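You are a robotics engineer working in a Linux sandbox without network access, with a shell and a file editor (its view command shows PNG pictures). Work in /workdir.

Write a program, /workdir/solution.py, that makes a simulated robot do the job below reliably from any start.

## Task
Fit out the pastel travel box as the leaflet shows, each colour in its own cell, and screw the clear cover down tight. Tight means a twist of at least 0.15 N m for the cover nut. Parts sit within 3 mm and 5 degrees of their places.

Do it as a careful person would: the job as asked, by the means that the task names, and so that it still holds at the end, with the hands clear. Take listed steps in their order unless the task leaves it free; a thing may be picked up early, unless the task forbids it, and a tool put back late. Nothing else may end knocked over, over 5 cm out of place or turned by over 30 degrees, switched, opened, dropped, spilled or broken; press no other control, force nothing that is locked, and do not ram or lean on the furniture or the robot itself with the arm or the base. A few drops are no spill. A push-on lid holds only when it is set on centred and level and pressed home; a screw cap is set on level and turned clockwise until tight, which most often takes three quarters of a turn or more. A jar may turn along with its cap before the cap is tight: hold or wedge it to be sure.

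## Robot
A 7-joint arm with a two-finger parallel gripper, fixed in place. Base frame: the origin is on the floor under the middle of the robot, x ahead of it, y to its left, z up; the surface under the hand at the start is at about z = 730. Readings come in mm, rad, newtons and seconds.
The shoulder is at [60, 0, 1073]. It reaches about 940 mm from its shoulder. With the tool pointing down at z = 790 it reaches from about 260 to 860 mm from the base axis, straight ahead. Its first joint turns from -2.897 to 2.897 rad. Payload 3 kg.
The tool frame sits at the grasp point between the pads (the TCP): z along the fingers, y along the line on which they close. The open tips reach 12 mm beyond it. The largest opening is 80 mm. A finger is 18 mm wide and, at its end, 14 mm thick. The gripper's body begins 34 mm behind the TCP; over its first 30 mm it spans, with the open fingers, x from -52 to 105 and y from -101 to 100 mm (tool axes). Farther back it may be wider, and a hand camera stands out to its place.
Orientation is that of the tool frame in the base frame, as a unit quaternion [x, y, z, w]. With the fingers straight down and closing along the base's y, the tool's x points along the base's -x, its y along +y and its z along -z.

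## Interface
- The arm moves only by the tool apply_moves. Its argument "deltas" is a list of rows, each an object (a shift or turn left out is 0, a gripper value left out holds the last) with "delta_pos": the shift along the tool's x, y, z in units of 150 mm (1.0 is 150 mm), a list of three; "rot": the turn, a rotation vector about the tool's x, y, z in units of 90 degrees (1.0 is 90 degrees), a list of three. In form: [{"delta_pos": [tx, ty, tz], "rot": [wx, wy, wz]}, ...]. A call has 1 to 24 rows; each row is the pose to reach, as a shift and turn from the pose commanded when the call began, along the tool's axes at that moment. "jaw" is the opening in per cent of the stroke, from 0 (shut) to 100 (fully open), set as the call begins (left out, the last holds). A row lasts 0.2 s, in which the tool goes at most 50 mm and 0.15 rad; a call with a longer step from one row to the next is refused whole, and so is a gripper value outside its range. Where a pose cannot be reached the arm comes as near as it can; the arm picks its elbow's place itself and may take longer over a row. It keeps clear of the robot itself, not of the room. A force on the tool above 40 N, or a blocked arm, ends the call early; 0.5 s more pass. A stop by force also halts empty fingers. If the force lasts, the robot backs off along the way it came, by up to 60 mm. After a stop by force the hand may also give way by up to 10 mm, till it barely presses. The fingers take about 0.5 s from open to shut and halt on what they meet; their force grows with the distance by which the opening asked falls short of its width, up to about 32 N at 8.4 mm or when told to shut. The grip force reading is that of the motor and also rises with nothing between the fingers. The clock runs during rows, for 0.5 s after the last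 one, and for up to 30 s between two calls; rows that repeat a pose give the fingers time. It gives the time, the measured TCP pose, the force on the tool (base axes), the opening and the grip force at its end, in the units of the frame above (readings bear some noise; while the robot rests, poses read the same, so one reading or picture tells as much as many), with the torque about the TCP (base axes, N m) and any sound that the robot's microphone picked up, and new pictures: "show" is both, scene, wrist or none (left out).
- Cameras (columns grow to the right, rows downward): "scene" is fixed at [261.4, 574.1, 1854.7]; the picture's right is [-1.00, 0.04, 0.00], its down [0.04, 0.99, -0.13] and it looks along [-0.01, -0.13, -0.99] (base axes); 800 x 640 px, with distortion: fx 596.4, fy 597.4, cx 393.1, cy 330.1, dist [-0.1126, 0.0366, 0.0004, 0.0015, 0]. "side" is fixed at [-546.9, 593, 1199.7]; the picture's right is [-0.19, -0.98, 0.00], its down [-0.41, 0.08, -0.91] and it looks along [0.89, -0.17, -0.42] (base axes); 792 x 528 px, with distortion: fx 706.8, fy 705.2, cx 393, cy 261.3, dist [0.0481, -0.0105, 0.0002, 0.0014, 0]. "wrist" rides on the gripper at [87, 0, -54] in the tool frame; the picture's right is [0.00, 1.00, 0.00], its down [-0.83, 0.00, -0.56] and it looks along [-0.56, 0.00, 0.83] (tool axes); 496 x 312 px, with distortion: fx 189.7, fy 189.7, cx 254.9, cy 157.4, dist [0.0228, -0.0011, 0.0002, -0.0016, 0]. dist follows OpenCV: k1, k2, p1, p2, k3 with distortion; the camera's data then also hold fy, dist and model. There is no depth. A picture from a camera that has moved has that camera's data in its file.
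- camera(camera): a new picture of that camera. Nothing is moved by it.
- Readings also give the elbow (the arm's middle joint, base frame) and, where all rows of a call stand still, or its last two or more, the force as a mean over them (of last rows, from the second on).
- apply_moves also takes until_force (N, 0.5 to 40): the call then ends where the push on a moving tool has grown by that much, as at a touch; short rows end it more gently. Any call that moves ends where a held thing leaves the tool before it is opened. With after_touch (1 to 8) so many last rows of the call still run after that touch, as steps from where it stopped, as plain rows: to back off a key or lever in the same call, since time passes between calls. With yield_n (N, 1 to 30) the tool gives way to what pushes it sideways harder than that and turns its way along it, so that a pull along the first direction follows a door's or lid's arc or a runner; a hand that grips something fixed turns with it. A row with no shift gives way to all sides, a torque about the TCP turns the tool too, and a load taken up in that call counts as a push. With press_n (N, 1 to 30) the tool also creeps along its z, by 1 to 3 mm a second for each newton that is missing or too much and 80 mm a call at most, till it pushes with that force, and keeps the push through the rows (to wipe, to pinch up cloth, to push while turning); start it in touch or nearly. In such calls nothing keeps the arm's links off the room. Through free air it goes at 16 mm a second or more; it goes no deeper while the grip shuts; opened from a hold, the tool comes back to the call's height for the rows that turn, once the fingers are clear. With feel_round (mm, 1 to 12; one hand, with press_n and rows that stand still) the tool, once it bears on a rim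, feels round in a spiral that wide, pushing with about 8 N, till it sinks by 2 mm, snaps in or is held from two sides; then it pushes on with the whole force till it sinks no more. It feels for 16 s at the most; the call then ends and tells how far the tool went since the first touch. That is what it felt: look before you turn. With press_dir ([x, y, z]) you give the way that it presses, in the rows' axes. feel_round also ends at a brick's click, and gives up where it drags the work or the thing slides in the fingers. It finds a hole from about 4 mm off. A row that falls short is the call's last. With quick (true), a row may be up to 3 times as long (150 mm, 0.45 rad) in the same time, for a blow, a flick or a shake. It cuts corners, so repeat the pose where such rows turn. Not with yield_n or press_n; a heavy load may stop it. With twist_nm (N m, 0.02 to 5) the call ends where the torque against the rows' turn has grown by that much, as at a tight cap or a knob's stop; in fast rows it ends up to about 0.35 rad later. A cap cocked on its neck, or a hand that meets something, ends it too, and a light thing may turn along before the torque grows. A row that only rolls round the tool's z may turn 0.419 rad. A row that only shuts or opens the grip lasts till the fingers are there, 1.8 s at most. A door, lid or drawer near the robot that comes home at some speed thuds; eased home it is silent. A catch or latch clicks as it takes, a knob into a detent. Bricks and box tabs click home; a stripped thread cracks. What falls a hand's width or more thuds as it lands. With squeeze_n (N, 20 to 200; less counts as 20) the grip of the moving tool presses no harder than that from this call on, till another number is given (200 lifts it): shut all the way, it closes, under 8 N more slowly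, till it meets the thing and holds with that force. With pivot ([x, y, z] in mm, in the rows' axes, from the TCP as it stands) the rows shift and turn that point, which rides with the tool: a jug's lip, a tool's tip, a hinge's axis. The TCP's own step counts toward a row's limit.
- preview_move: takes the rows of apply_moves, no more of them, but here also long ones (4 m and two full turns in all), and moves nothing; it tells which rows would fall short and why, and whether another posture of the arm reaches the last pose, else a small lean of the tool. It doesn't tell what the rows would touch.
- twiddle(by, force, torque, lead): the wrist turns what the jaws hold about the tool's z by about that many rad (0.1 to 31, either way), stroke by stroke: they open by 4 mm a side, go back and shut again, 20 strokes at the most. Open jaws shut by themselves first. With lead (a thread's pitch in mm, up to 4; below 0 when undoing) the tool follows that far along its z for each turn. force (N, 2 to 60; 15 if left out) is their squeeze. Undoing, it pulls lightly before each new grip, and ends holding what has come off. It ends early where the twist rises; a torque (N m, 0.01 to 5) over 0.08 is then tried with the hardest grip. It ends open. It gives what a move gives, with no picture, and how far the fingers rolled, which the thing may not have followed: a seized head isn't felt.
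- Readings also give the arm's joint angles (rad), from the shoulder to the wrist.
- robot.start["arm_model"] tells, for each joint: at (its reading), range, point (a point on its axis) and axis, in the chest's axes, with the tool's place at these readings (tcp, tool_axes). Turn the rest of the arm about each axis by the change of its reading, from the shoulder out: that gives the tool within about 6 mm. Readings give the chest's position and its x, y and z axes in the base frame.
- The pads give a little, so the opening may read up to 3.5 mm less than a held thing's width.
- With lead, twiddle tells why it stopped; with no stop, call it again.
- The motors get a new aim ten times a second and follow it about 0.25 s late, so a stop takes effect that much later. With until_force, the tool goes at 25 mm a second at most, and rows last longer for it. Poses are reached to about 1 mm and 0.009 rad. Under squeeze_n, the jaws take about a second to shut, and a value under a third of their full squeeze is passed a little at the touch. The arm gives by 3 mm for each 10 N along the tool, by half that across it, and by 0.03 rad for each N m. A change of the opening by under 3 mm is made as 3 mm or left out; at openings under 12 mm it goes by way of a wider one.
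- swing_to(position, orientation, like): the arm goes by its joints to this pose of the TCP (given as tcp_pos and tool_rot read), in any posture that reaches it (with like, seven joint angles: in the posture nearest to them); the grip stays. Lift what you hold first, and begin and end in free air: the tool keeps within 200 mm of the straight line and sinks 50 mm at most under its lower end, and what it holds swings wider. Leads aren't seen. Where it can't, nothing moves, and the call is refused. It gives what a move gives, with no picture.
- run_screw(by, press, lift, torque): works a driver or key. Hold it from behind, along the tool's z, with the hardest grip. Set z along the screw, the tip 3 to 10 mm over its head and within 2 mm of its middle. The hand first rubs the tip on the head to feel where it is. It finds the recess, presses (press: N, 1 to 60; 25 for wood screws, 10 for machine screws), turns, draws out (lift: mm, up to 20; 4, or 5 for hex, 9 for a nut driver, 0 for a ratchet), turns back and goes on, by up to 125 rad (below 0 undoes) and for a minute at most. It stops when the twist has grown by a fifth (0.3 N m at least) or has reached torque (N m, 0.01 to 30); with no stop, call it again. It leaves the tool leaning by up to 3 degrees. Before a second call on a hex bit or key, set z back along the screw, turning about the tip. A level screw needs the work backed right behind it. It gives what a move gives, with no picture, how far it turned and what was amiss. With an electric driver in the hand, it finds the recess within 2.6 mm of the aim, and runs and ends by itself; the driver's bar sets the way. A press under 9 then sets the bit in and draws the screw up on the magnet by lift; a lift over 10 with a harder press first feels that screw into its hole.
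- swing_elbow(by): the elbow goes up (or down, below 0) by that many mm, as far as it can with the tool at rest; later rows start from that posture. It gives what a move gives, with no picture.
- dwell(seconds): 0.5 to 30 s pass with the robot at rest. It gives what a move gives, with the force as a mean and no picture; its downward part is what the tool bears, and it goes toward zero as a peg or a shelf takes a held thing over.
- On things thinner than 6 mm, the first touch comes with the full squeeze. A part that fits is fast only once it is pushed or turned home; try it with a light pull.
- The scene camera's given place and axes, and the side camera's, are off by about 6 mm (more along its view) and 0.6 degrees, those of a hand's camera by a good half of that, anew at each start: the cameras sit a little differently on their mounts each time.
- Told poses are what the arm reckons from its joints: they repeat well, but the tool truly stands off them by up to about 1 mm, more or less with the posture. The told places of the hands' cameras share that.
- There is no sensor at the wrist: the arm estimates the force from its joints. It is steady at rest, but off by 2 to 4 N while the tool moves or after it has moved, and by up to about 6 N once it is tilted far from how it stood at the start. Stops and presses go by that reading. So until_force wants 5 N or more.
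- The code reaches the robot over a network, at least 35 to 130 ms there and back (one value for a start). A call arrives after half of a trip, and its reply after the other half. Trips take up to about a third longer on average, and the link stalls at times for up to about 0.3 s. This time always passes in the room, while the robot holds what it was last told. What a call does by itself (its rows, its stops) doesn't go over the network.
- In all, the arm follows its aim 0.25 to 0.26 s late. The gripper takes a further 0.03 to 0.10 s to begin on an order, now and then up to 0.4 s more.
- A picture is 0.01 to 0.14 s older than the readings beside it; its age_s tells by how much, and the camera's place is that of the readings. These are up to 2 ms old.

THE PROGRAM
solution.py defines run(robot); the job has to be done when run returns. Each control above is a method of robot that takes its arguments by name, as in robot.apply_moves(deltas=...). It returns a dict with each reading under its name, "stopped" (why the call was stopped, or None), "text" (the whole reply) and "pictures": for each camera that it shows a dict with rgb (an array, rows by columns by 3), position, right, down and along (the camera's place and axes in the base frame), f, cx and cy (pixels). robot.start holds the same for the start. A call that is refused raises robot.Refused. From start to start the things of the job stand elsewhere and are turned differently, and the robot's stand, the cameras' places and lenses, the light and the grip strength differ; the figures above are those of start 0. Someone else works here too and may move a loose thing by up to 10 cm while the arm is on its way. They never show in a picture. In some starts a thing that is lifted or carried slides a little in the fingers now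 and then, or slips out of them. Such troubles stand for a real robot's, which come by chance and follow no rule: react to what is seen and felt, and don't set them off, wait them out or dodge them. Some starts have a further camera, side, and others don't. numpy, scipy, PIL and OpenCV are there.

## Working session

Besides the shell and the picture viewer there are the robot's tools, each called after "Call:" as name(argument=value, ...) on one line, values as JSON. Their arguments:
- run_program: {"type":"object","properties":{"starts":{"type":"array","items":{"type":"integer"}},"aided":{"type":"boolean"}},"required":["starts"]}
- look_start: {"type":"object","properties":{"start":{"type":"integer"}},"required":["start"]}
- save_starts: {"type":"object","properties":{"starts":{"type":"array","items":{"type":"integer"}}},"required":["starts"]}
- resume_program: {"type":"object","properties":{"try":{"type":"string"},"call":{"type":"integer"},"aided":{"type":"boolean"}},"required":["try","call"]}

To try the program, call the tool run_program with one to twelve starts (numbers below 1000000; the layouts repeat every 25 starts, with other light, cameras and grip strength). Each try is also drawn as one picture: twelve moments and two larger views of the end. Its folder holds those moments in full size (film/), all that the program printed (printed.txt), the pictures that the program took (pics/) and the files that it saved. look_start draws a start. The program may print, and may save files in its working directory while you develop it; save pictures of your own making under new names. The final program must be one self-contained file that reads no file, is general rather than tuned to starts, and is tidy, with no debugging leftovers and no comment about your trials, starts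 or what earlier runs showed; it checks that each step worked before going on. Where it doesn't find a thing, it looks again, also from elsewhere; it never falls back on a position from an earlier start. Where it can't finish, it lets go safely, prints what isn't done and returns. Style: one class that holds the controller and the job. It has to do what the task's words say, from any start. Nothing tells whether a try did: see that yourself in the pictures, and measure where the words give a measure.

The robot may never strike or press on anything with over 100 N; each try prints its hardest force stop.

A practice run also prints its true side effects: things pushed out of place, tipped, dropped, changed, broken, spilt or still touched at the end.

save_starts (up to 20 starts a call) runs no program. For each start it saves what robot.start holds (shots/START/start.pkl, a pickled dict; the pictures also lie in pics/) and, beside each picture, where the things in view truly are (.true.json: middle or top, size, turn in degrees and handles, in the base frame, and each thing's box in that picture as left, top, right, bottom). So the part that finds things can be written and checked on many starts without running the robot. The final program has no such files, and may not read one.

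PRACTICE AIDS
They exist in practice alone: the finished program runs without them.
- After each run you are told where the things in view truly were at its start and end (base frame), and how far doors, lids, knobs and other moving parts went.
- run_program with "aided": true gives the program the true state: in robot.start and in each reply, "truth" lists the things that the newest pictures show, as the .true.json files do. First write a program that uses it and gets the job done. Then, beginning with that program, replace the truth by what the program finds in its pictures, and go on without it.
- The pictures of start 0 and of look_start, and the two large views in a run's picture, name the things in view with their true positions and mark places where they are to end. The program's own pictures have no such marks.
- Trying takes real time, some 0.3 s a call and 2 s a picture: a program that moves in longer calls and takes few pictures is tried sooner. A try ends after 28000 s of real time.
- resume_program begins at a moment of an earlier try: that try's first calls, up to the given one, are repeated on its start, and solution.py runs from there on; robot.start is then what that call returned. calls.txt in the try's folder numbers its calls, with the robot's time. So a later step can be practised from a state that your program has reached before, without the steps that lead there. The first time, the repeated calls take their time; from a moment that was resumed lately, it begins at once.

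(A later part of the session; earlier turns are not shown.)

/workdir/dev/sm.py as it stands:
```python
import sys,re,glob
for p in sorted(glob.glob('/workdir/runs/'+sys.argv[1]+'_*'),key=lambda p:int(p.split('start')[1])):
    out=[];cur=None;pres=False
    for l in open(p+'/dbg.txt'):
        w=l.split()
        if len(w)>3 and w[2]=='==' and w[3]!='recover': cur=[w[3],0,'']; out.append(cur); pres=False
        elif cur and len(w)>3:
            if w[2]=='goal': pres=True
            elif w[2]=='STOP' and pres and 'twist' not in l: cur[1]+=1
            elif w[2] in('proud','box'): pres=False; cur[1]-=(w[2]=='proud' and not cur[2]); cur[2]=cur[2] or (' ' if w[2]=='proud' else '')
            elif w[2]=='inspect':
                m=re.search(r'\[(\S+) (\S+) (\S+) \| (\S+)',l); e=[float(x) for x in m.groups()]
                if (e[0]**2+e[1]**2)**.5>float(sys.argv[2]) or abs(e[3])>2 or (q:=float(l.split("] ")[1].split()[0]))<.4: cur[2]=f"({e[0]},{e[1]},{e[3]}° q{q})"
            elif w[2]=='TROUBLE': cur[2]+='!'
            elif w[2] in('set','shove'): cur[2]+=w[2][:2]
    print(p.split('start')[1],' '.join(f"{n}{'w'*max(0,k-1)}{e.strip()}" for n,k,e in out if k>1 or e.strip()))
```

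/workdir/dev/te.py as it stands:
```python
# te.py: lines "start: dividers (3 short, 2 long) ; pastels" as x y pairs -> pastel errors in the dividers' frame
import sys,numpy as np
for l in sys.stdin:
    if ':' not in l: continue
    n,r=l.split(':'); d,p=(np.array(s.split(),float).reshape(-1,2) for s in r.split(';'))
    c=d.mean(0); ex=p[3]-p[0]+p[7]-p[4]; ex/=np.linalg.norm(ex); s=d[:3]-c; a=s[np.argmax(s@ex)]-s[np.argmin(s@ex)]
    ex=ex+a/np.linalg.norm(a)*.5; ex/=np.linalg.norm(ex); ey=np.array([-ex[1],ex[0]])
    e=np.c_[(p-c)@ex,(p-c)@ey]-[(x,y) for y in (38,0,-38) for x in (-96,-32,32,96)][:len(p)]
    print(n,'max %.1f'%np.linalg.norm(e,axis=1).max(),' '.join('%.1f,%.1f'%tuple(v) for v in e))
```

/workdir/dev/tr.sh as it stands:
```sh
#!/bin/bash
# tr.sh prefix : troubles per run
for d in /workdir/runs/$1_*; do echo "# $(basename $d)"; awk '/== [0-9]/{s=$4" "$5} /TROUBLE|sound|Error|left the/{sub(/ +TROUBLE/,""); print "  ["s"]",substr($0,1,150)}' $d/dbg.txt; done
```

Call:
run_program(starts=[200,201,202,203,204,205,206,207,208,209,210,211])

```text
start 200: the program ran to its end; ended at 1266 s after 980 calls; force stops 0; side effects: none; picture: runs/080_start200/film.png
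truly, at the start (base frame, mm): pastel travel box middle [429.0, 387.0, 764.0], turned -45.0 degrees; short divider middle [203.0, 771.0, 745.0], turned 126.0 degrees; short divider middle [448.0, 571.0, 747.0], turned -45.0 degrees; short divider middle [593.0, 404.0, 747.0], turned -45.0 degrees; long divider middle [327.0, 284.0, 747.0], turned -45.0 degrees; long divider middle [352.0, 310.0, 747.0], turned -45.0 degrees; jumbo pastel middle [215.0, 587.0, 748.0], turned -46.0 degrees; jumbo pastel middle [98.0, 517.0, 748.0], turned 58.0 degrees; jumbo pastel middle [150.0, 436.0, 748.0], turned 30.0 degrees; jumbo pastel middle [122.0, 667.0, 748.0], turned -89.0 degrees; jumbo pastel middle [51.0, 560.0, 748.0], turned 67.0 degrees; jumbo pastel middle [375.0, 713.0, 748.0], turned -93.0 degrees; jumbo pastel middle [175.0, 634.0, 748.0], turned 51.0 degrees; jumbo pastel middle [315.0, 571.0, 748.0], turned -49.0 degrees; jumbo pastel middle [186.0, 525.0, 748.0], turned -101.0 degrees; jumbo pastel middle [273.0, 696.0, 748.0], turned -106.0 degrees
truly, at the end (base frame, mm): pastel travel box middle [427.0, 385.0, 764.0], turned -44.0 degrees; short divider middle [480.0, 347.0, 755.0], turned 46.0 degrees; short divider middle [388.0, 436.0, 755.0], turned -134.0 degrees; short divider middle [434.0, 392.0, 755.0], turned 46.0 degrees; long divider middle [421.0, 378.0, 755.0], turned -44.0 degrees; long divider middle [447.0, 405.0, 755.0], turned -44.0 degrees; jumbo pastel middle [392.0, 486.0, 756.0], turned -44.0 degrees; jumbo pastel middle [437.0, 442.0, 756.0], turned -44.0 degrees; jumbo pastel middle [483.0, 398.0, 756.0], turned -44.0 degrees; jumbo pastel middle [529.0, 353.0, 756.0], turned 136.0 degrees; jumbo pastel middle [364.0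, 459.0, 756.0], turned -44.0 degrees; jumbo pastel middle [412.0, 414.0, 756.0], turned -44.0 degrees; jumbo pastel middle [456.0, 370.0, 756.0], turned -44.0 degrees; jumbo pastel middle [503.0, 325.0, 756.0], turned -44.0 degrees; jumbo pastel middle [339.0, 431.0, 756.0], turned -44.0 degrees; jumbo pastel middle [384.0, 387.0, 756.0], turned -44.0 degrees
The box is fitted out and both nuts are tight.
done 20 real 2161

start 201: the program ran to its end; ended at 1586 s after 1196 calls; force stops 0; side effects: none; picture: runs/080_start201/film.png
truly, at the start (base frame, mm): pastel travel box middle [429.0, 387.0, 764.0], turned -45.0 degrees; short divider middle [378.0, 619.0, 747.0], turned -45.0 degrees; short divider middle [325.0, 684.0, 747.0], turned -126.0 degrees; short divider middle [593.0, 404.0, 747.0], turned -45.0 degrees; long divider middle [352.0, 221.0, 747.0], turned 135.0 degrees; long divider middle [352.0, 310.0, 747.0], turned -45.0 degrees; jumbo pastel middle [204.0, 674.0, 748.0], turned -28.0 degrees; jumbo pastel middle [126.0, 648.0, 748.0], turned 48.0 degrees; jumbo pastel middle [183.0, 558.0, 748.0], turned -105.0 degrees; jumbo pastel middle [6.0, 692.0, 739.0], turned -20.0 degrees; jumbo pastel middle [289.0, 524.0, 748.0], turned -144.0 degrees; jumbo pastel middle [323.0, 609.0, 748.0], turned 16.0 degrees; jumbo pastel middle [120.0, 748.0, 739.0], turned 138.0 degrees; jumbo pastel middle [436.0, 553.0, 748.0], turned -126.0 degrees; jumbo pastel middle [218.0, 433.0, 748.0], turned 64.0 degrees; jumbo pastel middle [186.0, 762.0, 745.0], turned 133.0 degrees
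truly, at the end (base frame, mm): pastel travel box middle [427.0, 379.0, 764.0], turned -44.0 degrees; short divider middle [389.0, 431.0, 755.0], turned -134.0 degrees; short divider middle [480.0, 341.0, 755.0], turned -135.0 degrees; short divider middle [434.0, 386.0, 755.0], turned 46.0 degrees; long divider middle [421.0, 372.0, 755.0], turned 136.0 degrees; long divider middle [448.0, 400.0, 755.0], turned -44.0 degrees; jumbo pastel middle [393.0, 480.0, 756.0], turned -44.0 degrees; jumbo pastel middle [438.0, 436.0, 756.0], turned -45.0 degrees; jumbo pastel middle [483.0, 391.0, 756.0], turned 135.0 degrees; jumbo pastel middle [529.0, 346.0, 756.0], turned -44.0 degrees; jumbo pastel middle [365.0, 454.0, 756.0], turned 136.0 degrees; jumbo pastel middle [411.0, 409.0, 756.0], turned -44.0 degrees; jumbo pastel middle [457.0, 364.0, 756.0], turned 135.0 degrees; jumbo pastel middle [502.0, 319.0, 756.0], turned 136.0 degrees; jumbo pastel middle [339.0, 425.0, 756.0], turned 136.0 degrees; jumbo pastel middle [384.0, 382.0, 756.0], turned 136.0 degrees
The box is fitted out and both nuts are tight.
done 20 real 2604

start 202: the program ran to its end; ended at 1208 s after 962 calls; force stops 0; side effects: none; picture: runs/080_start202/film.png
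truly, at the start (base frame, mm): pastel travel box middle [436.0, 391.0, 764.0], turned -44.0 degrees; short divider middle [382.0, 622.0, 747.0], turned -44.0 degrees; short divider middle [491.0, 516.0, 747.0], turned -44.0 degrees; short divider middle [599.0, 410.0, 747.0], turned -44.0 degrees; long divider middle [334.0, 287.0, 747.0], turned -44.0 degrees; long divider middle [359.0, 313.0, 747.0], turned -44.0 degrees; jumbo pastel middle [173.0, 686.0, 748.0], turned 100.0 degrees; jumbo pastel middle [220.0, 611.0, 748.0], turned 78.0 degrees; jumbo pastel middle [278.0, 531.0, 748.0], turned -50.0 degrees; jumbo pastel middle [46.0, 526.0, 748.0], turned 148.0 degrees; jumbo pastel middle [124.0, 725.0, 739.0], turned -151.0 degrees; jumbo pastel middle [243.0, 692.0, 748.0], turned 117.0 degrees; jumbo pastel middle [160.0, 545.0, 748.0], turned -55.0 degrees; jumbo pastel middle [318.0, 704.0, 748.0], turned -94.0 degrees; jumbo pastel middle [301.0, 577.0, 748.0], turned -45.0 degrees; jumbo pastel middle [201.0, 748.0, 748.0], turned 163.0 degrees
truly, at the end (base frame, mm): pastel travel box middle [437.0, 392.0, 764.0], turned -44.0 degrees; short divider middle [398.0, 444.0, 755.0], turned -134.0 degrees; short divider middle [489.0, 354.0, 755.0], turned -134.0 degrees; short divider middle [444.0, 399.0, 755.0], turned 46.0 degrees; long divider middle [430.0, 386.0, 755.0], turned -44.0 degrees; long divider middle [457.0, 413.0, 755.0], turned -44.0 degrees; jumbo pastel middle [401.0, 494.0, 756.0], turned 136.0 degrees; jumbo pastel middle [447.0, 449.0, 756.0], turned 135.0 degrees; jumbo pastel middle [493.0, 404.0, 756.0], turned -45.0 degrees; jumbo pastel middle [538.0, 360.0, 756.0], turned 136.0 degrees; jumbo pastel middle [374.0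, 467.0, 756.0], turned 136.0 degrees; jumbo pastel middle [420.0, 422.0, 756.0], turned 135.0 degrees; jumbo pastel middle [466.0, 378.0, 756.0], turned -44.0 degrees; jumbo pastel middle [511.0, 332.0, 756.0], turned -45.0 degrees; jumbo pastel middle [348.0, 439.0, 756.0], turned -45.0 degrees; jumbo pastel middle [394.0, 395.0, 756.0], turned 136.0 degrees
The box is fitted out and both nuts are tight.
done 20 real 2072

start 203: the program ran to its end; ended at 1200 s after 975 calls; force stops 0; side effects: none; picture: runs/080_start203/film.png
truly, at the start (base frame, mm): pastel travel box middle [429.0, 387.0, 764.0], turned -45.0 degrees; short divider middle [322.0, 713.0, 747.0], turned -149.0 degrees; short divider middle [486.0, 511.0, 747.0], turned -45.0 degrees; short divider middle [593.0, 404.0, 747.0], turned -45.0 degrees; long divider middle [356.0, 229.0, 747.0], turned 128.0 degrees; long divider middle [243.0, 424.0, 747.0], turned -48.0 degrees; jumbo pastel middle [120.0, 527.0, 748.0], turned 51.0 degrees; jumbo pastel middle [182.0, 641.0, 748.0], turned 143.0 degrees; jumbo pastel middle [103.0, 592.0, 748.0], turned -167.0 degrees; jumbo pastel middle [14.0, 678.0, 739.0], turned 45.0 degrees; jumbo pastel middle [40.0, 628.0, 739.0], turned -105.0 degrees; jumbo pastel middle [377.0, 595.0, 748.0], turned -52.0 degrees; jumbo pastel middle [98.0, 733.0, 739.0], turned -179.0 degrees; jumbo pastel middle [315.0, 571.0, 748.0], turned -49.0 degrees; jumbo pastel middle [239.0, 587.0, 748.0], turned -31.0 degrees; jumbo pastel middle [178.0, 718.0, 748.0], turned 52.0 degrees
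truly, at the end (base frame, mm): pastel travel box middle [431.0, 388.0, 764.0], turned -45.0 degrees; short divider middle [484.0, 349.0, 755.0], turned -135.0 degrees; short divider middle [438.0, 394.0, 755.0], turned -135.0 degrees; short divider middle [393.0, 440.0, 755.0], turned 45.0 degrees; long divider middle [425.0, 381.0, 755.0], turned 135.0 degrees; long divider middle [452.0, 408.0, 755.0], turned -45.0 degrees; jumbo pastel middle [396.0, 490.0, 756.0], turned -45.0 degrees; jumbo pastel middle [443.0, 444.0, 756.0], turned 135.0 degrees; jumbo pastel middle [488.0, 398.0, 756.0], turned 134.0 degrees; jumbo pastel middle [533.0, 353.0, 756.0], turned -45.0 degrees; jumbo pastel middle [370.0, 464.0, 756.0], turned 135.0 degrees; jumbo pastel middle [417.0, 417.0, 756.0], turned -46.0 degrees; jumbo pastel middle [461.0, 372.0, 756.0], turned 134.0 degrees; jumbo pastel middle [506.0, 326.0, 756.0], turned -45.0 degrees; jumbo pastel middle [344.0, 435.0, 756.0], turned -45.0 degrees; jumbo pastel middle [388.0, 391.0, 756.0], turned -45.0 degrees
The box is fitted out and both nuts are tight.
done 20 real 1839

start 204: the program ran to its end; ended at 1237 s after 1004 calls; force stops 0; side effects: none; picture: runs/080_start204/film.png
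truly, at the start (base frame, mm): pastel travel box middle [493.0, -323.0, 764.0], turned -135.0 degrees; short divider middle [917.0, -109.0, 738.0], turned 124.0 degrees; short divider middle [617.0, -380.0, 747.0], turned -135.0 degrees; short divider middle [510.0, -487.0, 747.0], turned -135.0 degrees; long divider middle [390.0, -221.0, 747.0], turned -135.0 degrees; long divider middle [416.0, -246.0, 747.0], turned -135.0 degrees; jumbo pastel middle [861.0, 78.0, 739.0], turned 76.0 degrees; jumbo pastel middle [692.0, -61.0, 748.0], turned 57.0 degrees; jumbo pastel middle [611.0, -130.0, 748.0], turned -8.0 degrees; jumbo pastel middle [697.0, 63.0, 748.0], turned -46.0 degrees; jumbo pastel middle [635.0, 8.0, 748.0], turned 18.0 degrees; jumbo pastel middle [812.0, -269.0, 748.0], turned -39.0 degrees; jumbo pastel middle [579.0, -67.0, 748.0], turned -45.0 degrees; jumbo pastel middle [723.0, -244.0, 748.0], turned -33.0 degrees; jumbo pastel middle [541.0, -111.0, 748.0], turned -108.0 degrees; jumbo pastel middle [846.0, -185.0, 748.0], turned -100.0 degrees
truly, at the end (base frame, mm): pastel travel box middle [490.0, -323.0, 764.0], turned -135.0 degrees; short divider middle [451.0, -375.0, 755.0], turned 135.0 degrees; short divider middle [542.0, -285.0, 755.0], turned -45.0 degrees; short divider middle [497.0, -330.0, 755.0], turned -45.0 degrees; long divider middle [483.0, -317.0, 755.0], turned -135.0 degrees; long divider middle [510.0, -343.0, 755.0], turned -135.0 degrees; jumbo pastel middle [591.0, -290.0, 756.0], turned 45.0 degrees; jumbo pastel middle [545.0, -335.0, 756.0], turned 45.0 degrees; jumbo pastel middle [500.0, -380.0, 756.0], turned 45.0 degrees; jumbo pastel middle [456.0, -425.0, 756.0], turned -136.0 degrees; jumbo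 pastel middle [565.0, -262.0, 756.0], turned 44.0 degrees; jumbo pastel middle [520.0, -307.0, 756.0], turned -134.0 degrees; jumbo pastel middle [474.0, -352.0, 756.0], turned -135.0 degrees; jumbo pastel middle [428.0, -397.0, 756.0], turned -135.0 degrees; jumbo pastel middle [538.0, -236.0, 756.0], turned -135.0 degrees; jumbo pastel middle [493.0, -280.0, 756.0], turned -135.0 degrees
The box is fitted out and both nuts are tight.
done 20 real 2051

start 205: the program ran to its end; ended at 1349 s after 1081 calls; force stops 0; side effects: none; picture: runs/080_start205/film.png
truly, at the start (base frame, mm): pastel travel box middle [590.0, 63.0, 764.0], turned -89.0 degrees; short divider middle [725.0, 497.0, 739.0], turned -24.0 degrees; short divider middle [711.0, 372.0, 747.0], turned -58.0 degrees; short divider middle [720.0, -39.0, 747.0], turned -89.0 degrees; long divider middle [445.0, 60.0, 747.0], turned -89.0 degrees; long divider middle [481.0, 61.0, 747.0], turned -89.0 degrees; jumbo pastel middle [575.0, 355.0, 748.0], turned -90.0 degrees; jumbo pastel middle [463.0, 594.0, 739.0], turned -115.0 degrees; jumbo pastel middle [575.0, 260.0, 748.0], turned -128.0 degrees; jumbo pastel middle [424.0, 423.0, 748.0], turned -69.0 degrees; jumbo pastel middle [502.0, 258.0, 748.0], turned 21.0 degrees; jumbo pastel middle [635.0, 356.0, 748.0], turned -92.0 degrees; jumbo pastel middle [477.0, 527.0, 739.0], turned -142.0 degrees; jumbo pastel middle [661.0, 268.0, 748.0], turned -155.0 degrees; jumbo pastel middle [524.0, 322.0, 748.0], turned 9.0 degrees; jumbo pastel middle [640.0, 407.0, 748.0], turned 172.0 degrees
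truly, at the end (base frame, mm): pastel travel box middle [591.0, 59.0, 764.0], turned -89.0 degrees; short divider middle [602.0, -4.0, 755.0], turned -179.0 degrees; short divider middle [601.0, 59.0, 755.0], turned 1.0 degrees; short divider middle [600.0, 123.0, 755.0], turned 1.0 degrees; long divider middle [582.0, 59.0, 755.0], turned -89.0 degrees; long divider middle [620.0, 60.0, 755.0], turned -89.0 degrees; jumbo pastel middle [637.0, 156.0, 756.0], turned -89.0 degrees; jumbo pastel middle [639.0, 92.0, 756.0], turned -89.0 degrees; jumbo pastel middle [640.0, 29.0, 756.0], turned -89.0 degrees; jumbo pastel middle [641.0, -35.0, 756.0], turned -89.0 degrees; jumbo pastel middle [599.0, 155.0, 756.0], turned 91.0 degrees; jumbo pastel middle [600.0, 91.0, 756.0], turned -89.0 degrees; jumbo pastel middle [602.0, 26.0, 756.0], turned -89.0 degrees; jumbo pastel middle [603.0, -37.0, 756.0], turned 91.0 degrees; jumbo pastel middle [561.0, 155.0, 756.0], turned -89.0 degrees; jumbo pastel middle [562.0, 91.0, 756.0], turned 91.0 degrees
The box is fitted out and both nuts are tight.
done 20 real 2170

start 206: the program ran to its end; ended at 1157 s after 973 calls; force stops 0; side effects: none; picture: runs/080_start206/film.png
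truly, at the start (base frame, mm): pastel travel box middle [598.0, 24.0, 764.0], turned -89.0 degrees; short divider middle [751.0, 358.0, 747.0], turned -115.0 degrees; short divider middle [724.0, 75.0, 747.0], turned -89.0 degrees; short divider middle [707.0, -116.0, 747.0], turned 98.0 degrees; long divider middle [452.0, 21.0, 747.0], turned -89.0 degrees; long divider middle [488.0, 22.0, 747.0], turned -89.0 degrees; jumbo pastel middle [431.0, 353.0, 748.0], turned -119.0 degrees; jumbo pastel middle [422.0, 278.0, 748.0], turned -89.0 degrees; jumbo pastel middle [588.0, 318.0, 748.0], turned -55.0 degrees; jumbo pastel middle [458.0, 280.0, 748.0], turned 84.0 degrees; jumbo pastel middle [512.0, 398.0, 748.0], turned -116.0 degrees; jumbo pastel middle [641.0, 318.0, 748.0], turned -92.0 degrees; jumbo pastel middle [501.0, 538.0, 739.0], turned -10.0 degrees; jumbo pastel middle [675.0, 329.0, 748.0], turned 93.0 degrees; jumbo pastel middle [581.0, 413.0, 748.0], turned 75.0 degrees; jumbo pastel middle [699.0, 247.0, 748.0], turned 171.0 degrees
truly, at the end (base frame, mm): pastel travel box middle [599.0, 21.0, 764.0], turned -89.0 degrees; short divider middle [610.0, -42.0, 755.0], turned -179.0 degrees; short divider middle [607.0, 86.0, 755.0], turned 1.0 degrees; short divider middle [609.0, 22.0, 755.0], turned -179.0 degrees; long divider middle [590.0, 21.0, 755.0], turned -89.0 degrees; long divider middle [628.0, 22.0, 755.0], turned -89.0 degrees; jumbo pastel middle [645.0, 117.0, 756.0], turned -89.0 degrees; jumbo pastel middle [646.0, 53.0, 756.0], turned -89.0 degrees; jumbo pastel middle [647.0, -10.0, 756.0], turned -89.0 degrees; jumbo pastel middle [648.0, -73.0, 756.0], turned 91.0 degrees; jumbo pastel middle [607.0, 117.0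, 756.0], turned -89.0 degrees; jumbo pastel middle [608.0, 53.0, 756.0], turned -89.0 degrees; jumbo pastel middle [609.0, -10.0, 756.0], turned -89.0 degrees; jumbo pastel middle [611.0, -74.0, 756.0], turned 91.0 degrees; jumbo pastel middle [569.0, 117.0, 756.0], turned 91.0 degrees; jumbo pastel middle [570.0, 52.0, 756.0], turned 91.0 degrees
The box is fitted out and both nuts are tight.
done 20 real 1701

start 207: the program ran to its end; ended at 1305 s after 1028 calls; force stops 0; side effects: none; picture: runs/080_start207/film.png
truly, at the start (base frame, mm): pastel travel box middle [415.0, 360.0, 764.0], turned -45.0 degrees; short divider middle [362.0, 592.0, 747.0], turned -45.0 degrees; short divider middle [470.0, 485.0, 747.0], turned -45.0 degrees; short divider middle [579.0, 378.0, 747.0], turned -45.0 degrees; long divider middle [313.0, 257.0, 747.0], turned -45.0 degrees; long divider middle [388.0, 250.0, 747.0], turned -42.0 degrees; jumbo pastel middle [110.0, 682.0, 744.0], turned 127.0 degrees; jumbo pastel middle [87.0, 443.0, 748.0], turned 146.0 degrees; jumbo pastel middle [118.0, 519.0, 748.0], turned -42.0 degrees; jumbo pastel middle [-32.0, 630.0, 739.0], turned 54.0 degrees; jumbo pastel middle [45.0, 535.0, 748.0], turned -2.0 degrees; jumbo pastel middle [203.0, 753.0, 747.0], turned 97.0 degrees; jumbo pastel middle [239.0, 501.0, 748.0], turned -31.0 degrees; jumbo pastel middle [183.0, 660.0, 748.0], turned -10.0 degrees; jumbo pastel middle [175.0, 546.0, 748.0], turned 54.0 degrees; jumbo pastel middle [266.0, 707.0, 748.0], turned 8.0 degrees
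truly, at the end (base frame, mm): pastel travel box middle [412.0, 361.0, 764.0], turned -45.0 degrees; short divider middle [374.0, 413.0, 755.0], turned -135.0 degrees; short divider middle [465.0, 323.0, 755.0], turned -135.0 degrees; short divider middle [419.0, 368.0, 755.0], turned 45.0 degrees; long divider middle [406.0, 355.0, 755.0], turned -45.0 degrees; long divider middle [432.0, 382.0, 755.0], turned -45.0 degrees; jumbo pastel middle [377.0, 463.0, 756.0], turned 136.0 degrees; jumbo pastel middle [423.0, 418.0, 756.0], turned 136.0 degrees; jumbo pastel middle [469.0, 372.0, 756.0], turned -45.0 degrees; jumbo pastel middle [514.0, 327.0, 756.0], turned -44.0 degrees; jumbo pastel middle [351.0, 435.0, 756.0], turned -45.0 degrees; jumbo pastel middle [397.0, 390.0, 756.0], turned 135.0 degrees; jumbo pastel middle [441.0, 345.0, 756.0], turned -45.0 degrees; jumbo pastel middle [486.0, 302.0, 756.0], turned -45.0 degrees; jumbo pastel middle [323.0, 409.0, 756.0], turned -45.0 degrees; jumbo pastel middle [369.0, 364.0, 756.0], turned -45.0 degrees
The box is fitted out and both nuts are tight.
done 20 real 2180

start 208: the program ran to its end; ended at 1353 s after 1009 calls; force stops 0; side effects: none; picture: runs/080_start208/film.png
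truly, at the start (base frame, mm): pastel travel box middle [419.0, 422.0, 764.0], turned -44.0 degrees; short divider middle [363.0, 653.0, 747.0], turned -44.0 degrees; short divider middle [410.0, 571.0, 747.0], turned -39.0 degrees; short divider middle [582.0, 442.0, 747.0], turned -44.0 degrees; long divider middle [320.0, 275.0, 747.0], turned 138.0 degrees; long divider middle [343.0, 343.0, 747.0], turned -44.0 degrees; jumbo pastel middle [96.0, 744.0, 739.0], turned 56.0 degrees; jumbo pastel middle [99.0, 631.0, 748.0], turned -46.0 degrees; jumbo pastel middle [13.0, 576.0, 748.0], turned -61.0 degrees; jumbo pastel middle [1.0, 652.0, 739.0], turned 35.0 degrees; jumbo pastel middle [153.0, 677.0, 748.0], turned 8.0 degrees; jumbo pastel middle [317.0, 624.0, 748.0], turned 83.0 degrees; jumbo pastel middle [197.0, 610.0, 748.0], turned 25.0 degrees; jumbo pastel middle [331.0, 733.0, 748.0], turned -37.0 degrees; jumbo pastel middle [234.0, 514.0, 748.0], turned -84.0 degrees; jumbo pastel middle [265.0, 762.0, 748.0], turned 138.0 degrees
truly, at the end (base frame, mm): pastel travel box middle [411.0, 414.0, 764.0], turned -44.0 degrees; short divider middle [372.0, 466.0, 755.0], turned -134.0 degrees; short divider middle [464.0, 377.0, 755.0], turned -134.0 degrees; short divider middle [417.0, 421.0, 755.0], turned 46.0 degrees; long divider middle [404.0, 408.0, 755.0], turned 136.0 degrees; long divider middle [431.0, 435.0, 755.0], turned -44.0 degrees; jumbo pastel middle [375.0, 515.0, 756.0], turned -45.0 degrees; jumbo pastel middle [422.0, 470.0, 756.0], turned -44.0 degrees; jumbo pastel middle [468.0, 425.0, 756.0], turned -44.0 degrees; jumbo pastel middle [513.0, 381.0, 756.0], turned -44.0 degrees; jumbo pastel middle [349.0, 487.0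, 756.0], turned -44.0 degrees; jumbo pastel middle [395.0, 443.0, 756.0], turned 136.0 degrees; jumbo pastel middle [440.0, 399.0, 756.0], turned -44.0 degrees; jumbo pastel middle [485.0, 354.0, 756.0], turned -44.0 degrees; jumbo pastel middle [322.0, 460.0, 756.0], turned -44.0 degrees; jumbo pastel middle [368.0, 416.0, 756.0], turned 136.0 degrees
The box is fitted out and both nuts are tight.
done 20 real 2269

start 209: the program ran to its end; ended at 1273 s after 970 calls; force stops 0; side effects: none; picture: runs/080_start209/film.png
truly, at the start (base frame, mm): pastel travel box middle [442.0, 446.0, 764.0], turned -45.0 degrees; short divider middle [391.0, 678.0, 747.0], turned -45.0 degrees; short divider middle [499.0, 570.0, 747.0], turned -45.0 degrees; short divider middle [606.0, 462.0, 747.0], turned -45.0 degrees; long divider middle [306.0, 334.0, 747.0], turned 129.0 degrees; long divider middle [365.0, 369.0, 747.0], turned -45.0 degrees; jumbo pastel middle [71.0, 764.0, 739.0], turned 91.0 degrees; jumbo pastel middle [134.0, 551.0, 748.0], turned 11.0 degrees; jumbo pastel middle [286.0, 588.0, 748.0], turned -51.0 degrees; jumbo pastel middle [86.0, 592.0, 748.0], turned 13.0 degrees; jumbo pastel middle [157.0, 708.0, 748.0], turned -24.0 degrees; jumbo pastel middle [218.0, 820.0, 748.0], turned -14.0 degrees; jumbo pastel middle [35.0, 705.0, 739.0], turned -1.0 degrees; jumbo pastel middle [382.0, 768.0, 748.0], turned -56.0 degrees; jumbo pastel middle [214.0, 539.0, 748.0], turned 50.0 degrees; jumbo pastel middle [285.0, 707.0, 748.0], turned -41.0 degrees
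truly, at the end (base frame, mm): pastel travel box middle [440.0, 444.0, 764.0], turned -46.0 degrees; short divider middle [402.0, 497.0, 755.0], turned -136.0 degrees; short divider middle [447.0, 451.0, 755.0], turned -136.0 degrees; short divider middle [492.0, 406.0, 755.0], turned 44.0 degrees; long divider middle [433.0, 438.0, 755.0], turned 134.0 degrees; long divider middle [460.0, 465.0, 755.0], turned -46.0 degrees; jumbo pastel middle [407.0, 546.0, 756.0], turned 135.0 degrees; jumbo pastel middle [452.0, 500.0, 756.0], turned -45.0 degrees; jumbo pastel middle [496.0, 455.0, 756.0], turned -45.0 degrees; jumbo pastel middle [541.0, 409.0, 756.0], turned -45.0 degrees; jumbo pastel middle [379.0, 519.0, 756.0], turned -46.0 degrees; jumbo pastel middle [425.0, 473.0, 756.0], turned 134.0 degrees; jumbo pastel middle [469.0, 428.0, 756.0], turned -45.0 degrees; jumbo pastel middle [514.0, 383.0, 756.0], turned 134.0 degrees; jumbo pastel middle [352.0, 493.0, 756.0], turned -46.0 degrees; jumbo pastel middle [397.0, 447.0, 756.0], turned -45.0 degrees
The box is fitted out and both nuts are tight.
done 20 real 2113

start 210: the program ran to its end; ended at 1179 s after 938 calls; force stops 0; side effects: none; picture: runs/080_start210/film.png
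truly, at the start (base frame, mm): pastel travel box middle [577.0, 70.0, 764.0], turned -90.0 degrees; short divider middle [716.0, 367.0, 747.0], turned -137.0 degrees; short divider middle [705.0, 118.0, 747.0], turned -90.0 degrees; short divider middle [705.0, -34.0, 747.0], turned -90.0 degrees; long divider middle [432.0, 70.0, 747.0], turned -90.0 degrees; long divider middle [468.0, 70.0, 747.0], turned -90.0 degrees; jumbo pastel middle [504.0, 449.0, 748.0], turned -32.0 degrees; jumbo pastel middle [493.0, 307.0, 748.0], turned 66.0 degrees; jumbo pastel middle [505.0, 517.0, 739.0], turned -173.0 degrees; jumbo pastel middle [415.0, 243.0, 748.0], turned -162.0 degrees; jumbo pastel middle [561.0, 262.0, 748.0], turned 5.0 degrees; jumbo pastel middle [627.0, 363.0, 748.0], turned -93.0 degrees; jumbo pastel middle [528.0, 577.0, 739.0], turned 73.0 degrees; jumbo pastel middle [627.0, 281.0, 748.0], turned -94.0 degrees; jumbo pastel middle [612.0, 452.0, 748.0], turned 30.0 degrees; jumbo pastel middle [677.0, 450.0, 748.0], turned -59.0 degrees
truly, at the end (base frame, mm): pastel travel box middle [579.0, 69.0, 764.0], turned -90.0 degrees; short divider middle [589.0, 5.0, 755.0], turned -180.0 degrees; short divider middle [589.0, 133.0, 755.0], turned 0.0 degrees; short divider middle [589.0, 69.0, 755.0], turned 0.0 degrees; long divider middle [570.0, 69.0, 755.0], turned -90.0 degrees; long divider middle [608.0, 69.0, 755.0], turned -90.0 degrees; jumbo pastel middle [627.0, 165.0, 756.0], turned -90.0 degrees; jumbo pastel middle [627.0, 101.0, 756.0], turned 90.0 degrees; jumbo pastel middle [627.0, 37.0, 756.0], turned 90.0 degrees; jumbo pastel middle [627.0, -26.0, 756.0], turned 90.0 degrees; jumbo pastel middle [589.0, 167.0, 756.0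], turned -90.0 degrees; jumbo pastel middle [588.0, 101.0, 756.0], turned -90.0 degrees; jumbo pastel middle [589.0, 37.0, 756.0], turned 90.0 degrees; jumbo pastel middle [590.0, -26.0, 756.0], turned -90.0 degrees; jumbo pastel middle [550.0, 165.0, 756.0], turned 90.0 degrees; jumbo pastel middle [550.0, 101.0, 756.0], turned -90.0 degrees
The box is fitted out and both nuts are tight.
done 20 real 1921

start 211: the program ran to its end; ended at 1263 s after 992 calls; force stops 0; side effects: none; picture: runs/080_start211/film.png
truly, at the start (base frame, mm): pastel travel box middle [594.0, 15.0, 764.0], turned -89.0 degrees; short divider middle [696.0, 130.0, 747.0], turned -82.0 degrees; short divider middle [721.0, 64.0, 747.0], turned -89.0 degrees; short divider middle [723.0, -88.0, 747.0], turned -89.0 degrees; long divider middle [449.0, 13.0, 747.0], turned -89.0 degrees; long divider middle [485.0, 14.0, 747.0], turned -89.0 degrees; jumbo pastel middle [581.0, 308.0, 748.0], turned -90.0 degrees; jumbo pastel middle [602.0, 414.0, 748.0], turned -24.0 degrees; jumbo pastel middle [531.0, 286.0, 748.0], turned -154.0 degrees; jumbo pastel middle [449.0, 346.0, 748.0], turned -58.0 degrees; jumbo pastel middle [446.0, 241.0, 748.0], turned 89.0 degrees; jumbo pastel middle [732.0, 320.0, 748.0], turned -139.0 degrees; jumbo pastel middle [450.0, 507.0, 739.0], turned 178.0 degrees; jumbo pastel middle [667.0, 316.0, 748.0], turned -160.0 degrees; jumbo pastel middle [522.0, 225.0, 748.0], turned -85.0 degrees; jumbo pastel middle [692.0, 245.0, 748.0], turned -34.0 degrees
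truly, at the end (base frame, mm): pastel travel box middle [578.0, 9.0, 764.0], turned -90.0 degrees; short divider middle [587.0, -55.0, 755.0], turned 180.0 degrees; short divider middle [588.0, 72.0, 755.0], turned 0.0 degrees; short divider middle [587.0, 9.0, 755.0], turned 0.0 degrees; long divider middle [569.0, 9.0, 755.0], turned -90.0 degrees; long divider middle [606.0, 9.0, 755.0], turned -90.0 degrees; jumbo pastel middle [626.0, 104.0, 756.0], turned -91.0 degrees; jumbo pastel middle [625.0, 41.0, 756.0], turned -90.0 degrees; jumbo pastel middle [625.0, -24.0, 756.0], turned 90.0 degrees; jumbo pastel middle [624.0, -88.0, 756.0], turned -90.0 degrees; jumbo pastel middle [587.0, 103.0, 756.0], turned 90.0 degrees; jumbo pastel middle [587.0, 39.0, 756.0], turned -90.0 degrees; jumbo pastel middle [587.0, -23.0, 756.0], turned 90.0 degrees; jumbo pastel middle [587.0, -87.0, 756.0], turned 90.0 degrees; jumbo pastel middle [550.0, 104.0, 756.0], turned -91.0 degrees; jumbo pastel middle [550.0, 40.0, 756.0], turned -90.0 degrees
The box is fitted out and both nuts are tight.
done 20 real 2130
```

```bash
cd /workdir && cp -r src /tmp/src_080; python dev/te.py <<'EOF'
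200: 480 347 388 436 434 392 421 378 447 405; 392 486 437 442 483 398 529 353 364 459 412 414 456 370 503 325 339 431 384 387
201: 389 431 480 341 434 386 421 372 448 400; 393 480 438 436 483 391 529 346 365 454 411 409 457 364 502 319 339 425 384 382
202: 398 444 489 354 444 399 430 386 457 413; 401 494 447 449 493 404 538 360 374 467 420 422 466 378 511 332 348 439 394 395
203: 484 349 438 394 393 440 425 381 452 408; 396 490 443 444 488 398 533 353 370 464 417 417 461 372 506 326 344 435 388 391
204: 451 -375 542 -285 497 -330 483 -317 510 -343; 591 -290 545 -335 500 -380 456 -425 565 -262 520 -307 474 -352 428 -397 538 -236 493 -280
205: 602 -4 601 59 600 123 582 59 620 60; 637 156 639 92 640 29 641 -35 599 155 600 91 602 26 603 -37 561 155 562 91
206: 610 -42 607 86 609 22 590 21 628 22; 645 117 646 53 647 -10 648 -73 607 117 608 53 609 -10 611 -74 569 117 570 52
207: 374 413 465 323 419 368 406 355 432 382; 377 463 423 418 469 372 514 327 351 435 397 390 441 345 486 302 323 409 369 364
208: 372 466 464 377 417 421 404 408 431 435; 375 515 422 470 468 425 513 381 349 487 395 443 440 399 485 354 322 460 368 416
209: 402 497 447 451 492 406 433 438 460 465; 407 546 452 500 496 455 541 409 379 519 425 473 469 428 514 383 352 493 397 447
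210: 589 5 589 133 589 69 570 69 608 69; 627 165 627 101 627 37 627 -26 589 167 588 101 589 37 590 -26 550 165 550 101
211: 587 -55 588 72 587 9 569 9 606 9; 626 104 625 41 625 -24 624 -88 587 103 587 39 587 -23 587 -87 550 104 550 40
EOF
dev/tr.sh 080; python dev/sm.py 080 1.5; grep -h "wrench True" runs/080_*/dbg.txt | cut -c1-200
```

```text
200 max 1.4 0.2,0.6 -0.9,0.3 -1.2,0.7 -0.9,0.3 -1.2,-0.2 0.6,0.8 -1.2,-0.2 -0.1,0.1 0.3,0.3 -0.7,-0.1
201 max 1.4 0.5,-0.2 -0.6,0.1 -0.9,-0.3 -0.6,-0.0 -1.2,-0.3 -0.8,-0.1 -0.5,0.2 -0.8,-0.2 0.7,-1.2 -1.1,-0.2
202 max 1.3 -0.9,-0.3 -0.5,-0.1 -0.2,0.1 -1.2,0.3 -1.2,-0.5 -0.8,-0.3 -1.2,0.6 -0.8,-0.6 -0.1,-0.7 -0.4,0.2
203 max 1.8 -1.7,-0.6 0.1,0.2 0.4,-0.3 0.1,-0.1 -1.6,0.6 0.9,0.8 -0.2,0.2 0.2,-0.3 0.6,-0.3 -1.1,-0.1
204 max 1.2 0.8,0.1 1.1,-0.4 0.8,-0.1 -0.3,0.9 -0.4,-0.1 -0.8,0.1 -0.5,-0.3 -0.1,-0.7 0.4,0.4 -0.6,-0.0
205 max 1.5 0.1,-0.2 0.1,0.6 -0.9,0.4 -0.9,0.2 0.4,-0.2 0.4,-0.4 1.4,0.4 0.4,0.2 -0.3,-0.2 -0.3,-0.4
206 max 1.6 1.5,0.1 1.6,-0.2 0.6,-0.4 -0.4,-0.7 0.8,0.1 0.8,-0.2 -0.2,-0.4 -0.2,0.3 0.0,0.1 1.0,-0.2
207 max 2.0 -0.7,-0.3 -0.3,0.1 0.7,-0.3 0.4,-0.6 0.5,-0.5 0.9,-0.1 -0.2,-1.2 -2.0,-0.1 -1.1,-0.6 -0.7,-0.3
208 max 1.7 0.2,-0.6 1.3,-0.1 1.6,-0.3 0.6,-0.5 1.1,-0.8 0.7,-0.3 -0.3,-0.4 -0.7,-1.3 0.5,-1.0 0.2,-0.4
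209 max 1.4 0.7,0.1 1.1,-0.2 -0.0,-0.4 0.3,-0.7 0.3,-0.8 1.3,-0.3 0.2,-0.6 -0.1,-0.2 -0.2,-0.3 0.2,-0.5
210 max 2.0 0.1,0.2 0.1,0.1 0.1,-0.1 -0.9,-0.2 -2.0,0.2 -0.0,-0.9 -0.0,-0.1 -1.0,0.8 -0.1,-0.8 -0.1,-0.9
211 max 2.1 0.6,0.0 -0.4,-0.6 0.6,-0.2 0.6,-0.8 1.8,-1.0 1.8,-0.6 -0.2,-0.2 -0.2,0.2 1.0,0.0 1.0,0.4
# 080_start200
# 080_start201
  [16 black]  497  745.6 the black pastel is not in its place
  [19 nut]  843 1157.8    STOP [239.0 -79.4 79.6 | -92.3 p-0.1 r-0.0 v] F [-0.4  1.8 -0.2] w 0.0 stopped in row 5: the held thing left the tool; the commanded po
  [19 nut]  843 1157.8 the way was cut short (stopped in row 5: the held thing left the tool; the commanded pose is now the measured one)
  [19 nut]  906 1259.7    STOP [298.8 -91.6 46.3 | -100.5 p0.2 r-0.2 v] F [ 0.5  0.6 -1.8] w 0.0 stopped in row 5: the held thing left the tool; the commanded po
  [19 nut]  906 1259.7 the nut did not come up
# 080_start202
# 080_start203
# 080_start204
# 080_start205
  [19 nut]  790 1015.9    STOP [189.4 -109.2 83.3 | -88.4 p0.1 r-0.1 v] F [-1.1  0.4  0.7] w 0.0 stopped in row 6: the held thing left the tool; the commanded po
  [19 nut]  790 1015.9 the way was cut short (stopped in row 6: the held thing left the tool; the commanded pose is now the measured one)
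# 080_start206
# 080_start207
  [4 long]  181  313.1    STOP [43.8 -154.7 64.1 | -0.0 p0.1 r0.1 v] F [ 1.2 -0.8 -0.2] w 0.0 stopped in row 5: the held thing left the tool; the commanded pose 
  [4 long]  181  313.1 the long divider did not come up
# 080_start208
  [19 nut]  719 1011.2 the nut is not where it was
# 080_start209
# 080_start210
# 080_start211
200 8(-1.5,0.2,-0.0° q0.67) 10se 14(-0.3,0.0,-0.0° q0.39) 16(-0.5,0.0,-0.0° q0.3)
201 0www 4w 6(-2.0,0.2,0.0° q0.6) 14(-1.7,0.0,0.0° q0.67) 16(0.0,0.0,0.0° q0.23)! 16(1.2,0.0,0.0° q0.33) 19! 19!
202 12se 16(0.0,-0.2,0.0° q0.39) 18w
203 3ww 10se 14(-1.5,0.5,0.0° q0.94) 17w
204 2w 5se 10(-1.5,-0.2,-1.0° q0.56) 14(-0.2,-0.3,1.0° q0.33) 15(2.0,0.7,-2.0° q0.33) 16(-0.2,-0.3,-0.0° q0.33)
205 2wsesesese 3w 8(-2.0,0.7,0.0° q0.8) 14(-0.5,-0.5,-0.0° q0.35) 16(-1.5,0.5,0.0° q0.75) 19!
206 6se 10se 16(0.2,0.5,0.0° q0.38)
207 3w 4! 10(1.7,0.8,-0.0° q0.63) 14(-2.3,0.5,1.0° q0.63) 16(0.0,-0.2,0.0° q0.32)
208 0ww 16(0.3,-0.5,0.0° q0.37) 19!
209 10se 12se 16(1.0,-0.2,0.0° q0.38)
210 2w
211 0(1.6,0.0,0.2° q0.61) 2ww 4w 10se 14(0.2,0.8,0.0° q0.35) 16(0.5,0.5,0.0° q0.34) 17w 19w
 738 1003.6    wrench True [144.3 -0.1 48.8 | 70.9 p-0.2 r0.1 v] 30.2 26.3 23.4 23.3 23.3 23.4 24.6 j7 -2.9 -2.2 F [ 2.  -1.6 -0.5]
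 972 1256.7    wrench True [-143.7 -0.2 49.1 | 100.5 p-0.1 r0.1 v] 30.2 26.3 23.4 23.3 23.4 24.4 j7 -2.8 -2.3 F [ 3.6  0.4 -0.5]
 824 1129.7    wrench True [144.4 -0.0 48.9 | 70.7 p0.2 r0.2 v] 30.2 26.3 23.6 23.2 23.2 23.2 23.8 24.8 j7 -2.8 -1.9 F [ 1.2  0.9 -0.5]
1188 1575.0    wrench True [-144.2 -0.2 48.7 | 100.0 p0.1 r0.2 v] 30.6 26.6 24.8 24.7 24.7 24.8 23.4 23.6 24.8 j7 -2.7 -1.6 F [-0.1  0.5 -2.9]
 717  944.9    wrench True [143.8 -0.2 49.6 | 70.9 p0.2 r-0.2 v] 30.3 26.2 23.6 23.2 23.2 23.2 24.1 24.9 j7 -3.0 -2.1 F [-1.7  0.1 -1.8]
 952 1194.7    wrench True [-143.7 0.0 48.8 | 100.2 p0.1 r-0.1 v] 30.8 26.8 25.1 24.8 24.8 24.8 23.4 23.4 24.8 j7 -2.8 -1.7 F [-1.4 -2.   0.6]
 732  951.3    wrench True [144.0 -0.2 49.2 | 71.4 p-0.1 r0.2 v] 30.7 26.6 25.0 24.6 24.6 24.6 24.3 23.4 24.0 25.0 j7 -2.9 -1.6 F [-2.3  0.2 -1.1]
 967 1190.8    wrench True [-143.8 0.6 49.2 | 101.1 p0.0 r0.0 v] 30.1 26.2 23.4 23.0 23.0 23.0 23.4 24.6 j7 -2.8 -1.9 F [-1.6 -0.5  0.1]
 763  989.1    wrench True [144.2 -0.1 49.1 | 78.0 p0.2 r0.1 v] 30.0 26.0 23.4 23.2 23.2 23.2 23.2 23.9 24.9 j7 -2.8 -1.7 F [-0.9  0.8  0. ]
 996 1228.0    wrench True [-144.0 -0.0 48.4 | 107.4 p-0.2 r0.1 v] 30.0 26.0 23.4 23.2 23.2 23.2 23.8 24.7 j7 -2.7 -1.8 F [-1.9  3.   0.5]
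 773  991.6    wrench True [143.8 0.3 49.3 | 75.4 p0.0 r0.1 v] 30.4 26.5 23.7 23.4 23.4 23.4 23.4 24.4 25.2 j7 -2.9 -1.8 F [0.9 1.6 0.4]
1073 1339.6    wrench True [-143.8 -0.4 48.4 | 104.7 p-0.0 r0.1 v] 30.4 26.5 23.7 23.4 23.4 23.4 23.9 25.2 j7 -2.8 -1.9 F [-0.9  1.3  1.7]
 728  898.8    wrench True [144.4 -0.0 49.0 | 71.5 p-0.1 r0.0 v] 30.5 26.6 24.9 24.4 24.4 23.2 23.2 23.5 24.6 j7 -2.8 -1.7 F [ 0.3  1.2 -0.3]
 964 1144.5    wrench True [-143.7 -0.1 49.3 | 100.9 p0.1 r0.1 v] 30.2 26.3 24.6 24.4 23.5 23.2 23.2 24.1 24.9 j7 -2.9 -1.7 F [0.3 1.9 1.2]
 786 1051.1    wrench True [144.4 -0.3 49.8 | 69.7 p0.1 r0.1 v] 30.4 26.4 23.5 23.5 23.5 23.5 23.8 24.9 j7 -2.7 -1.8 F [ 0.1 -0.6 -0.2]
1020 1295.3    wrench True [-143.8 -0.2 49.2 | 101.4 p0.2 r-0.1 v] 30.7 26.7 24.9 24.6 23.8 23.5 23.5 24.6 j7 -2.8 -1.9 F [-0.5 -0.2 -0.6]
 709  995.5    wrench True [143.9 -0.4 49.0 | 74.1 p-0.1 r0.2 v] 30.0 26.0 23.5 23.1 23.1 23.1 23.1 23.7 24.8 j7 -2.9 -1.8 F [0.  1.3 2.6]
1001 1342.5    wrench True [-143.2 0.4 48.8 | 103.2 p-0.1 r0.1 v] 30.0 26.0 23.3 23.1 23.1 23.1 23.1 24.1 24.8 j7 -2.8 -1.6 F [4.2 2.  1.6]
 727  997.6    wrench True [144.1 -0.2 48.9 | 76.2 p0.0 r0.0 v] 30.5 26.7 25.1 24.6 24.6 24.0 23.2 23.2 24.6 j7 -2.9 -1.8 F [ 1.4 -1.3 -0.9]
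 961 1260.8    wrench True [-143.4 0.2 49.2 | 103.3 p0.1 r0.1 v] 30.0 26.2 23.5 23.2 23.2 23.2 23.8 24.6 j7 -2.9 -2.0 F [-0.3  2.2  0. ]
 698  912.3    wrench True [143.7 0.2 49.0 | 76.6 p0.0 r0.1 v] 30.9 26.9 25.2 24.8 24.8 23.8 23.5 23.8 24.8 j7 -2.8 -1.7 F [ 0.7  0.5 -1.7]
 930 1169.4    wrench True [-144.1 -0.2 49.5 | 106.8 p0.3 r0.1 v] 30.3 26.2 23.5 23.5 23.5 23.5 24.8 j7 -2.8 -2.1 F [-2.   0.2 -0.3]
 745  991.1    wrench True [143.8 0.1 48.6 | 70.6 p0.0 r0.2 v] 30.8 26.9 25.0 24.8 24.8 24.8 23.5 23.5 24.7 j7 -2.9 -1.8 F [-2.  -1.3  2.2]
 983 1251.1    wrench True [-143.9 0.2 48.9 | 101.5 p0.2 r0.3 v] 30.3 26.2 23.5 23.1 23.1 23.3 24.1 24.8 j7 -2.9 -2.0 F [1.7 0.  0.1]
```

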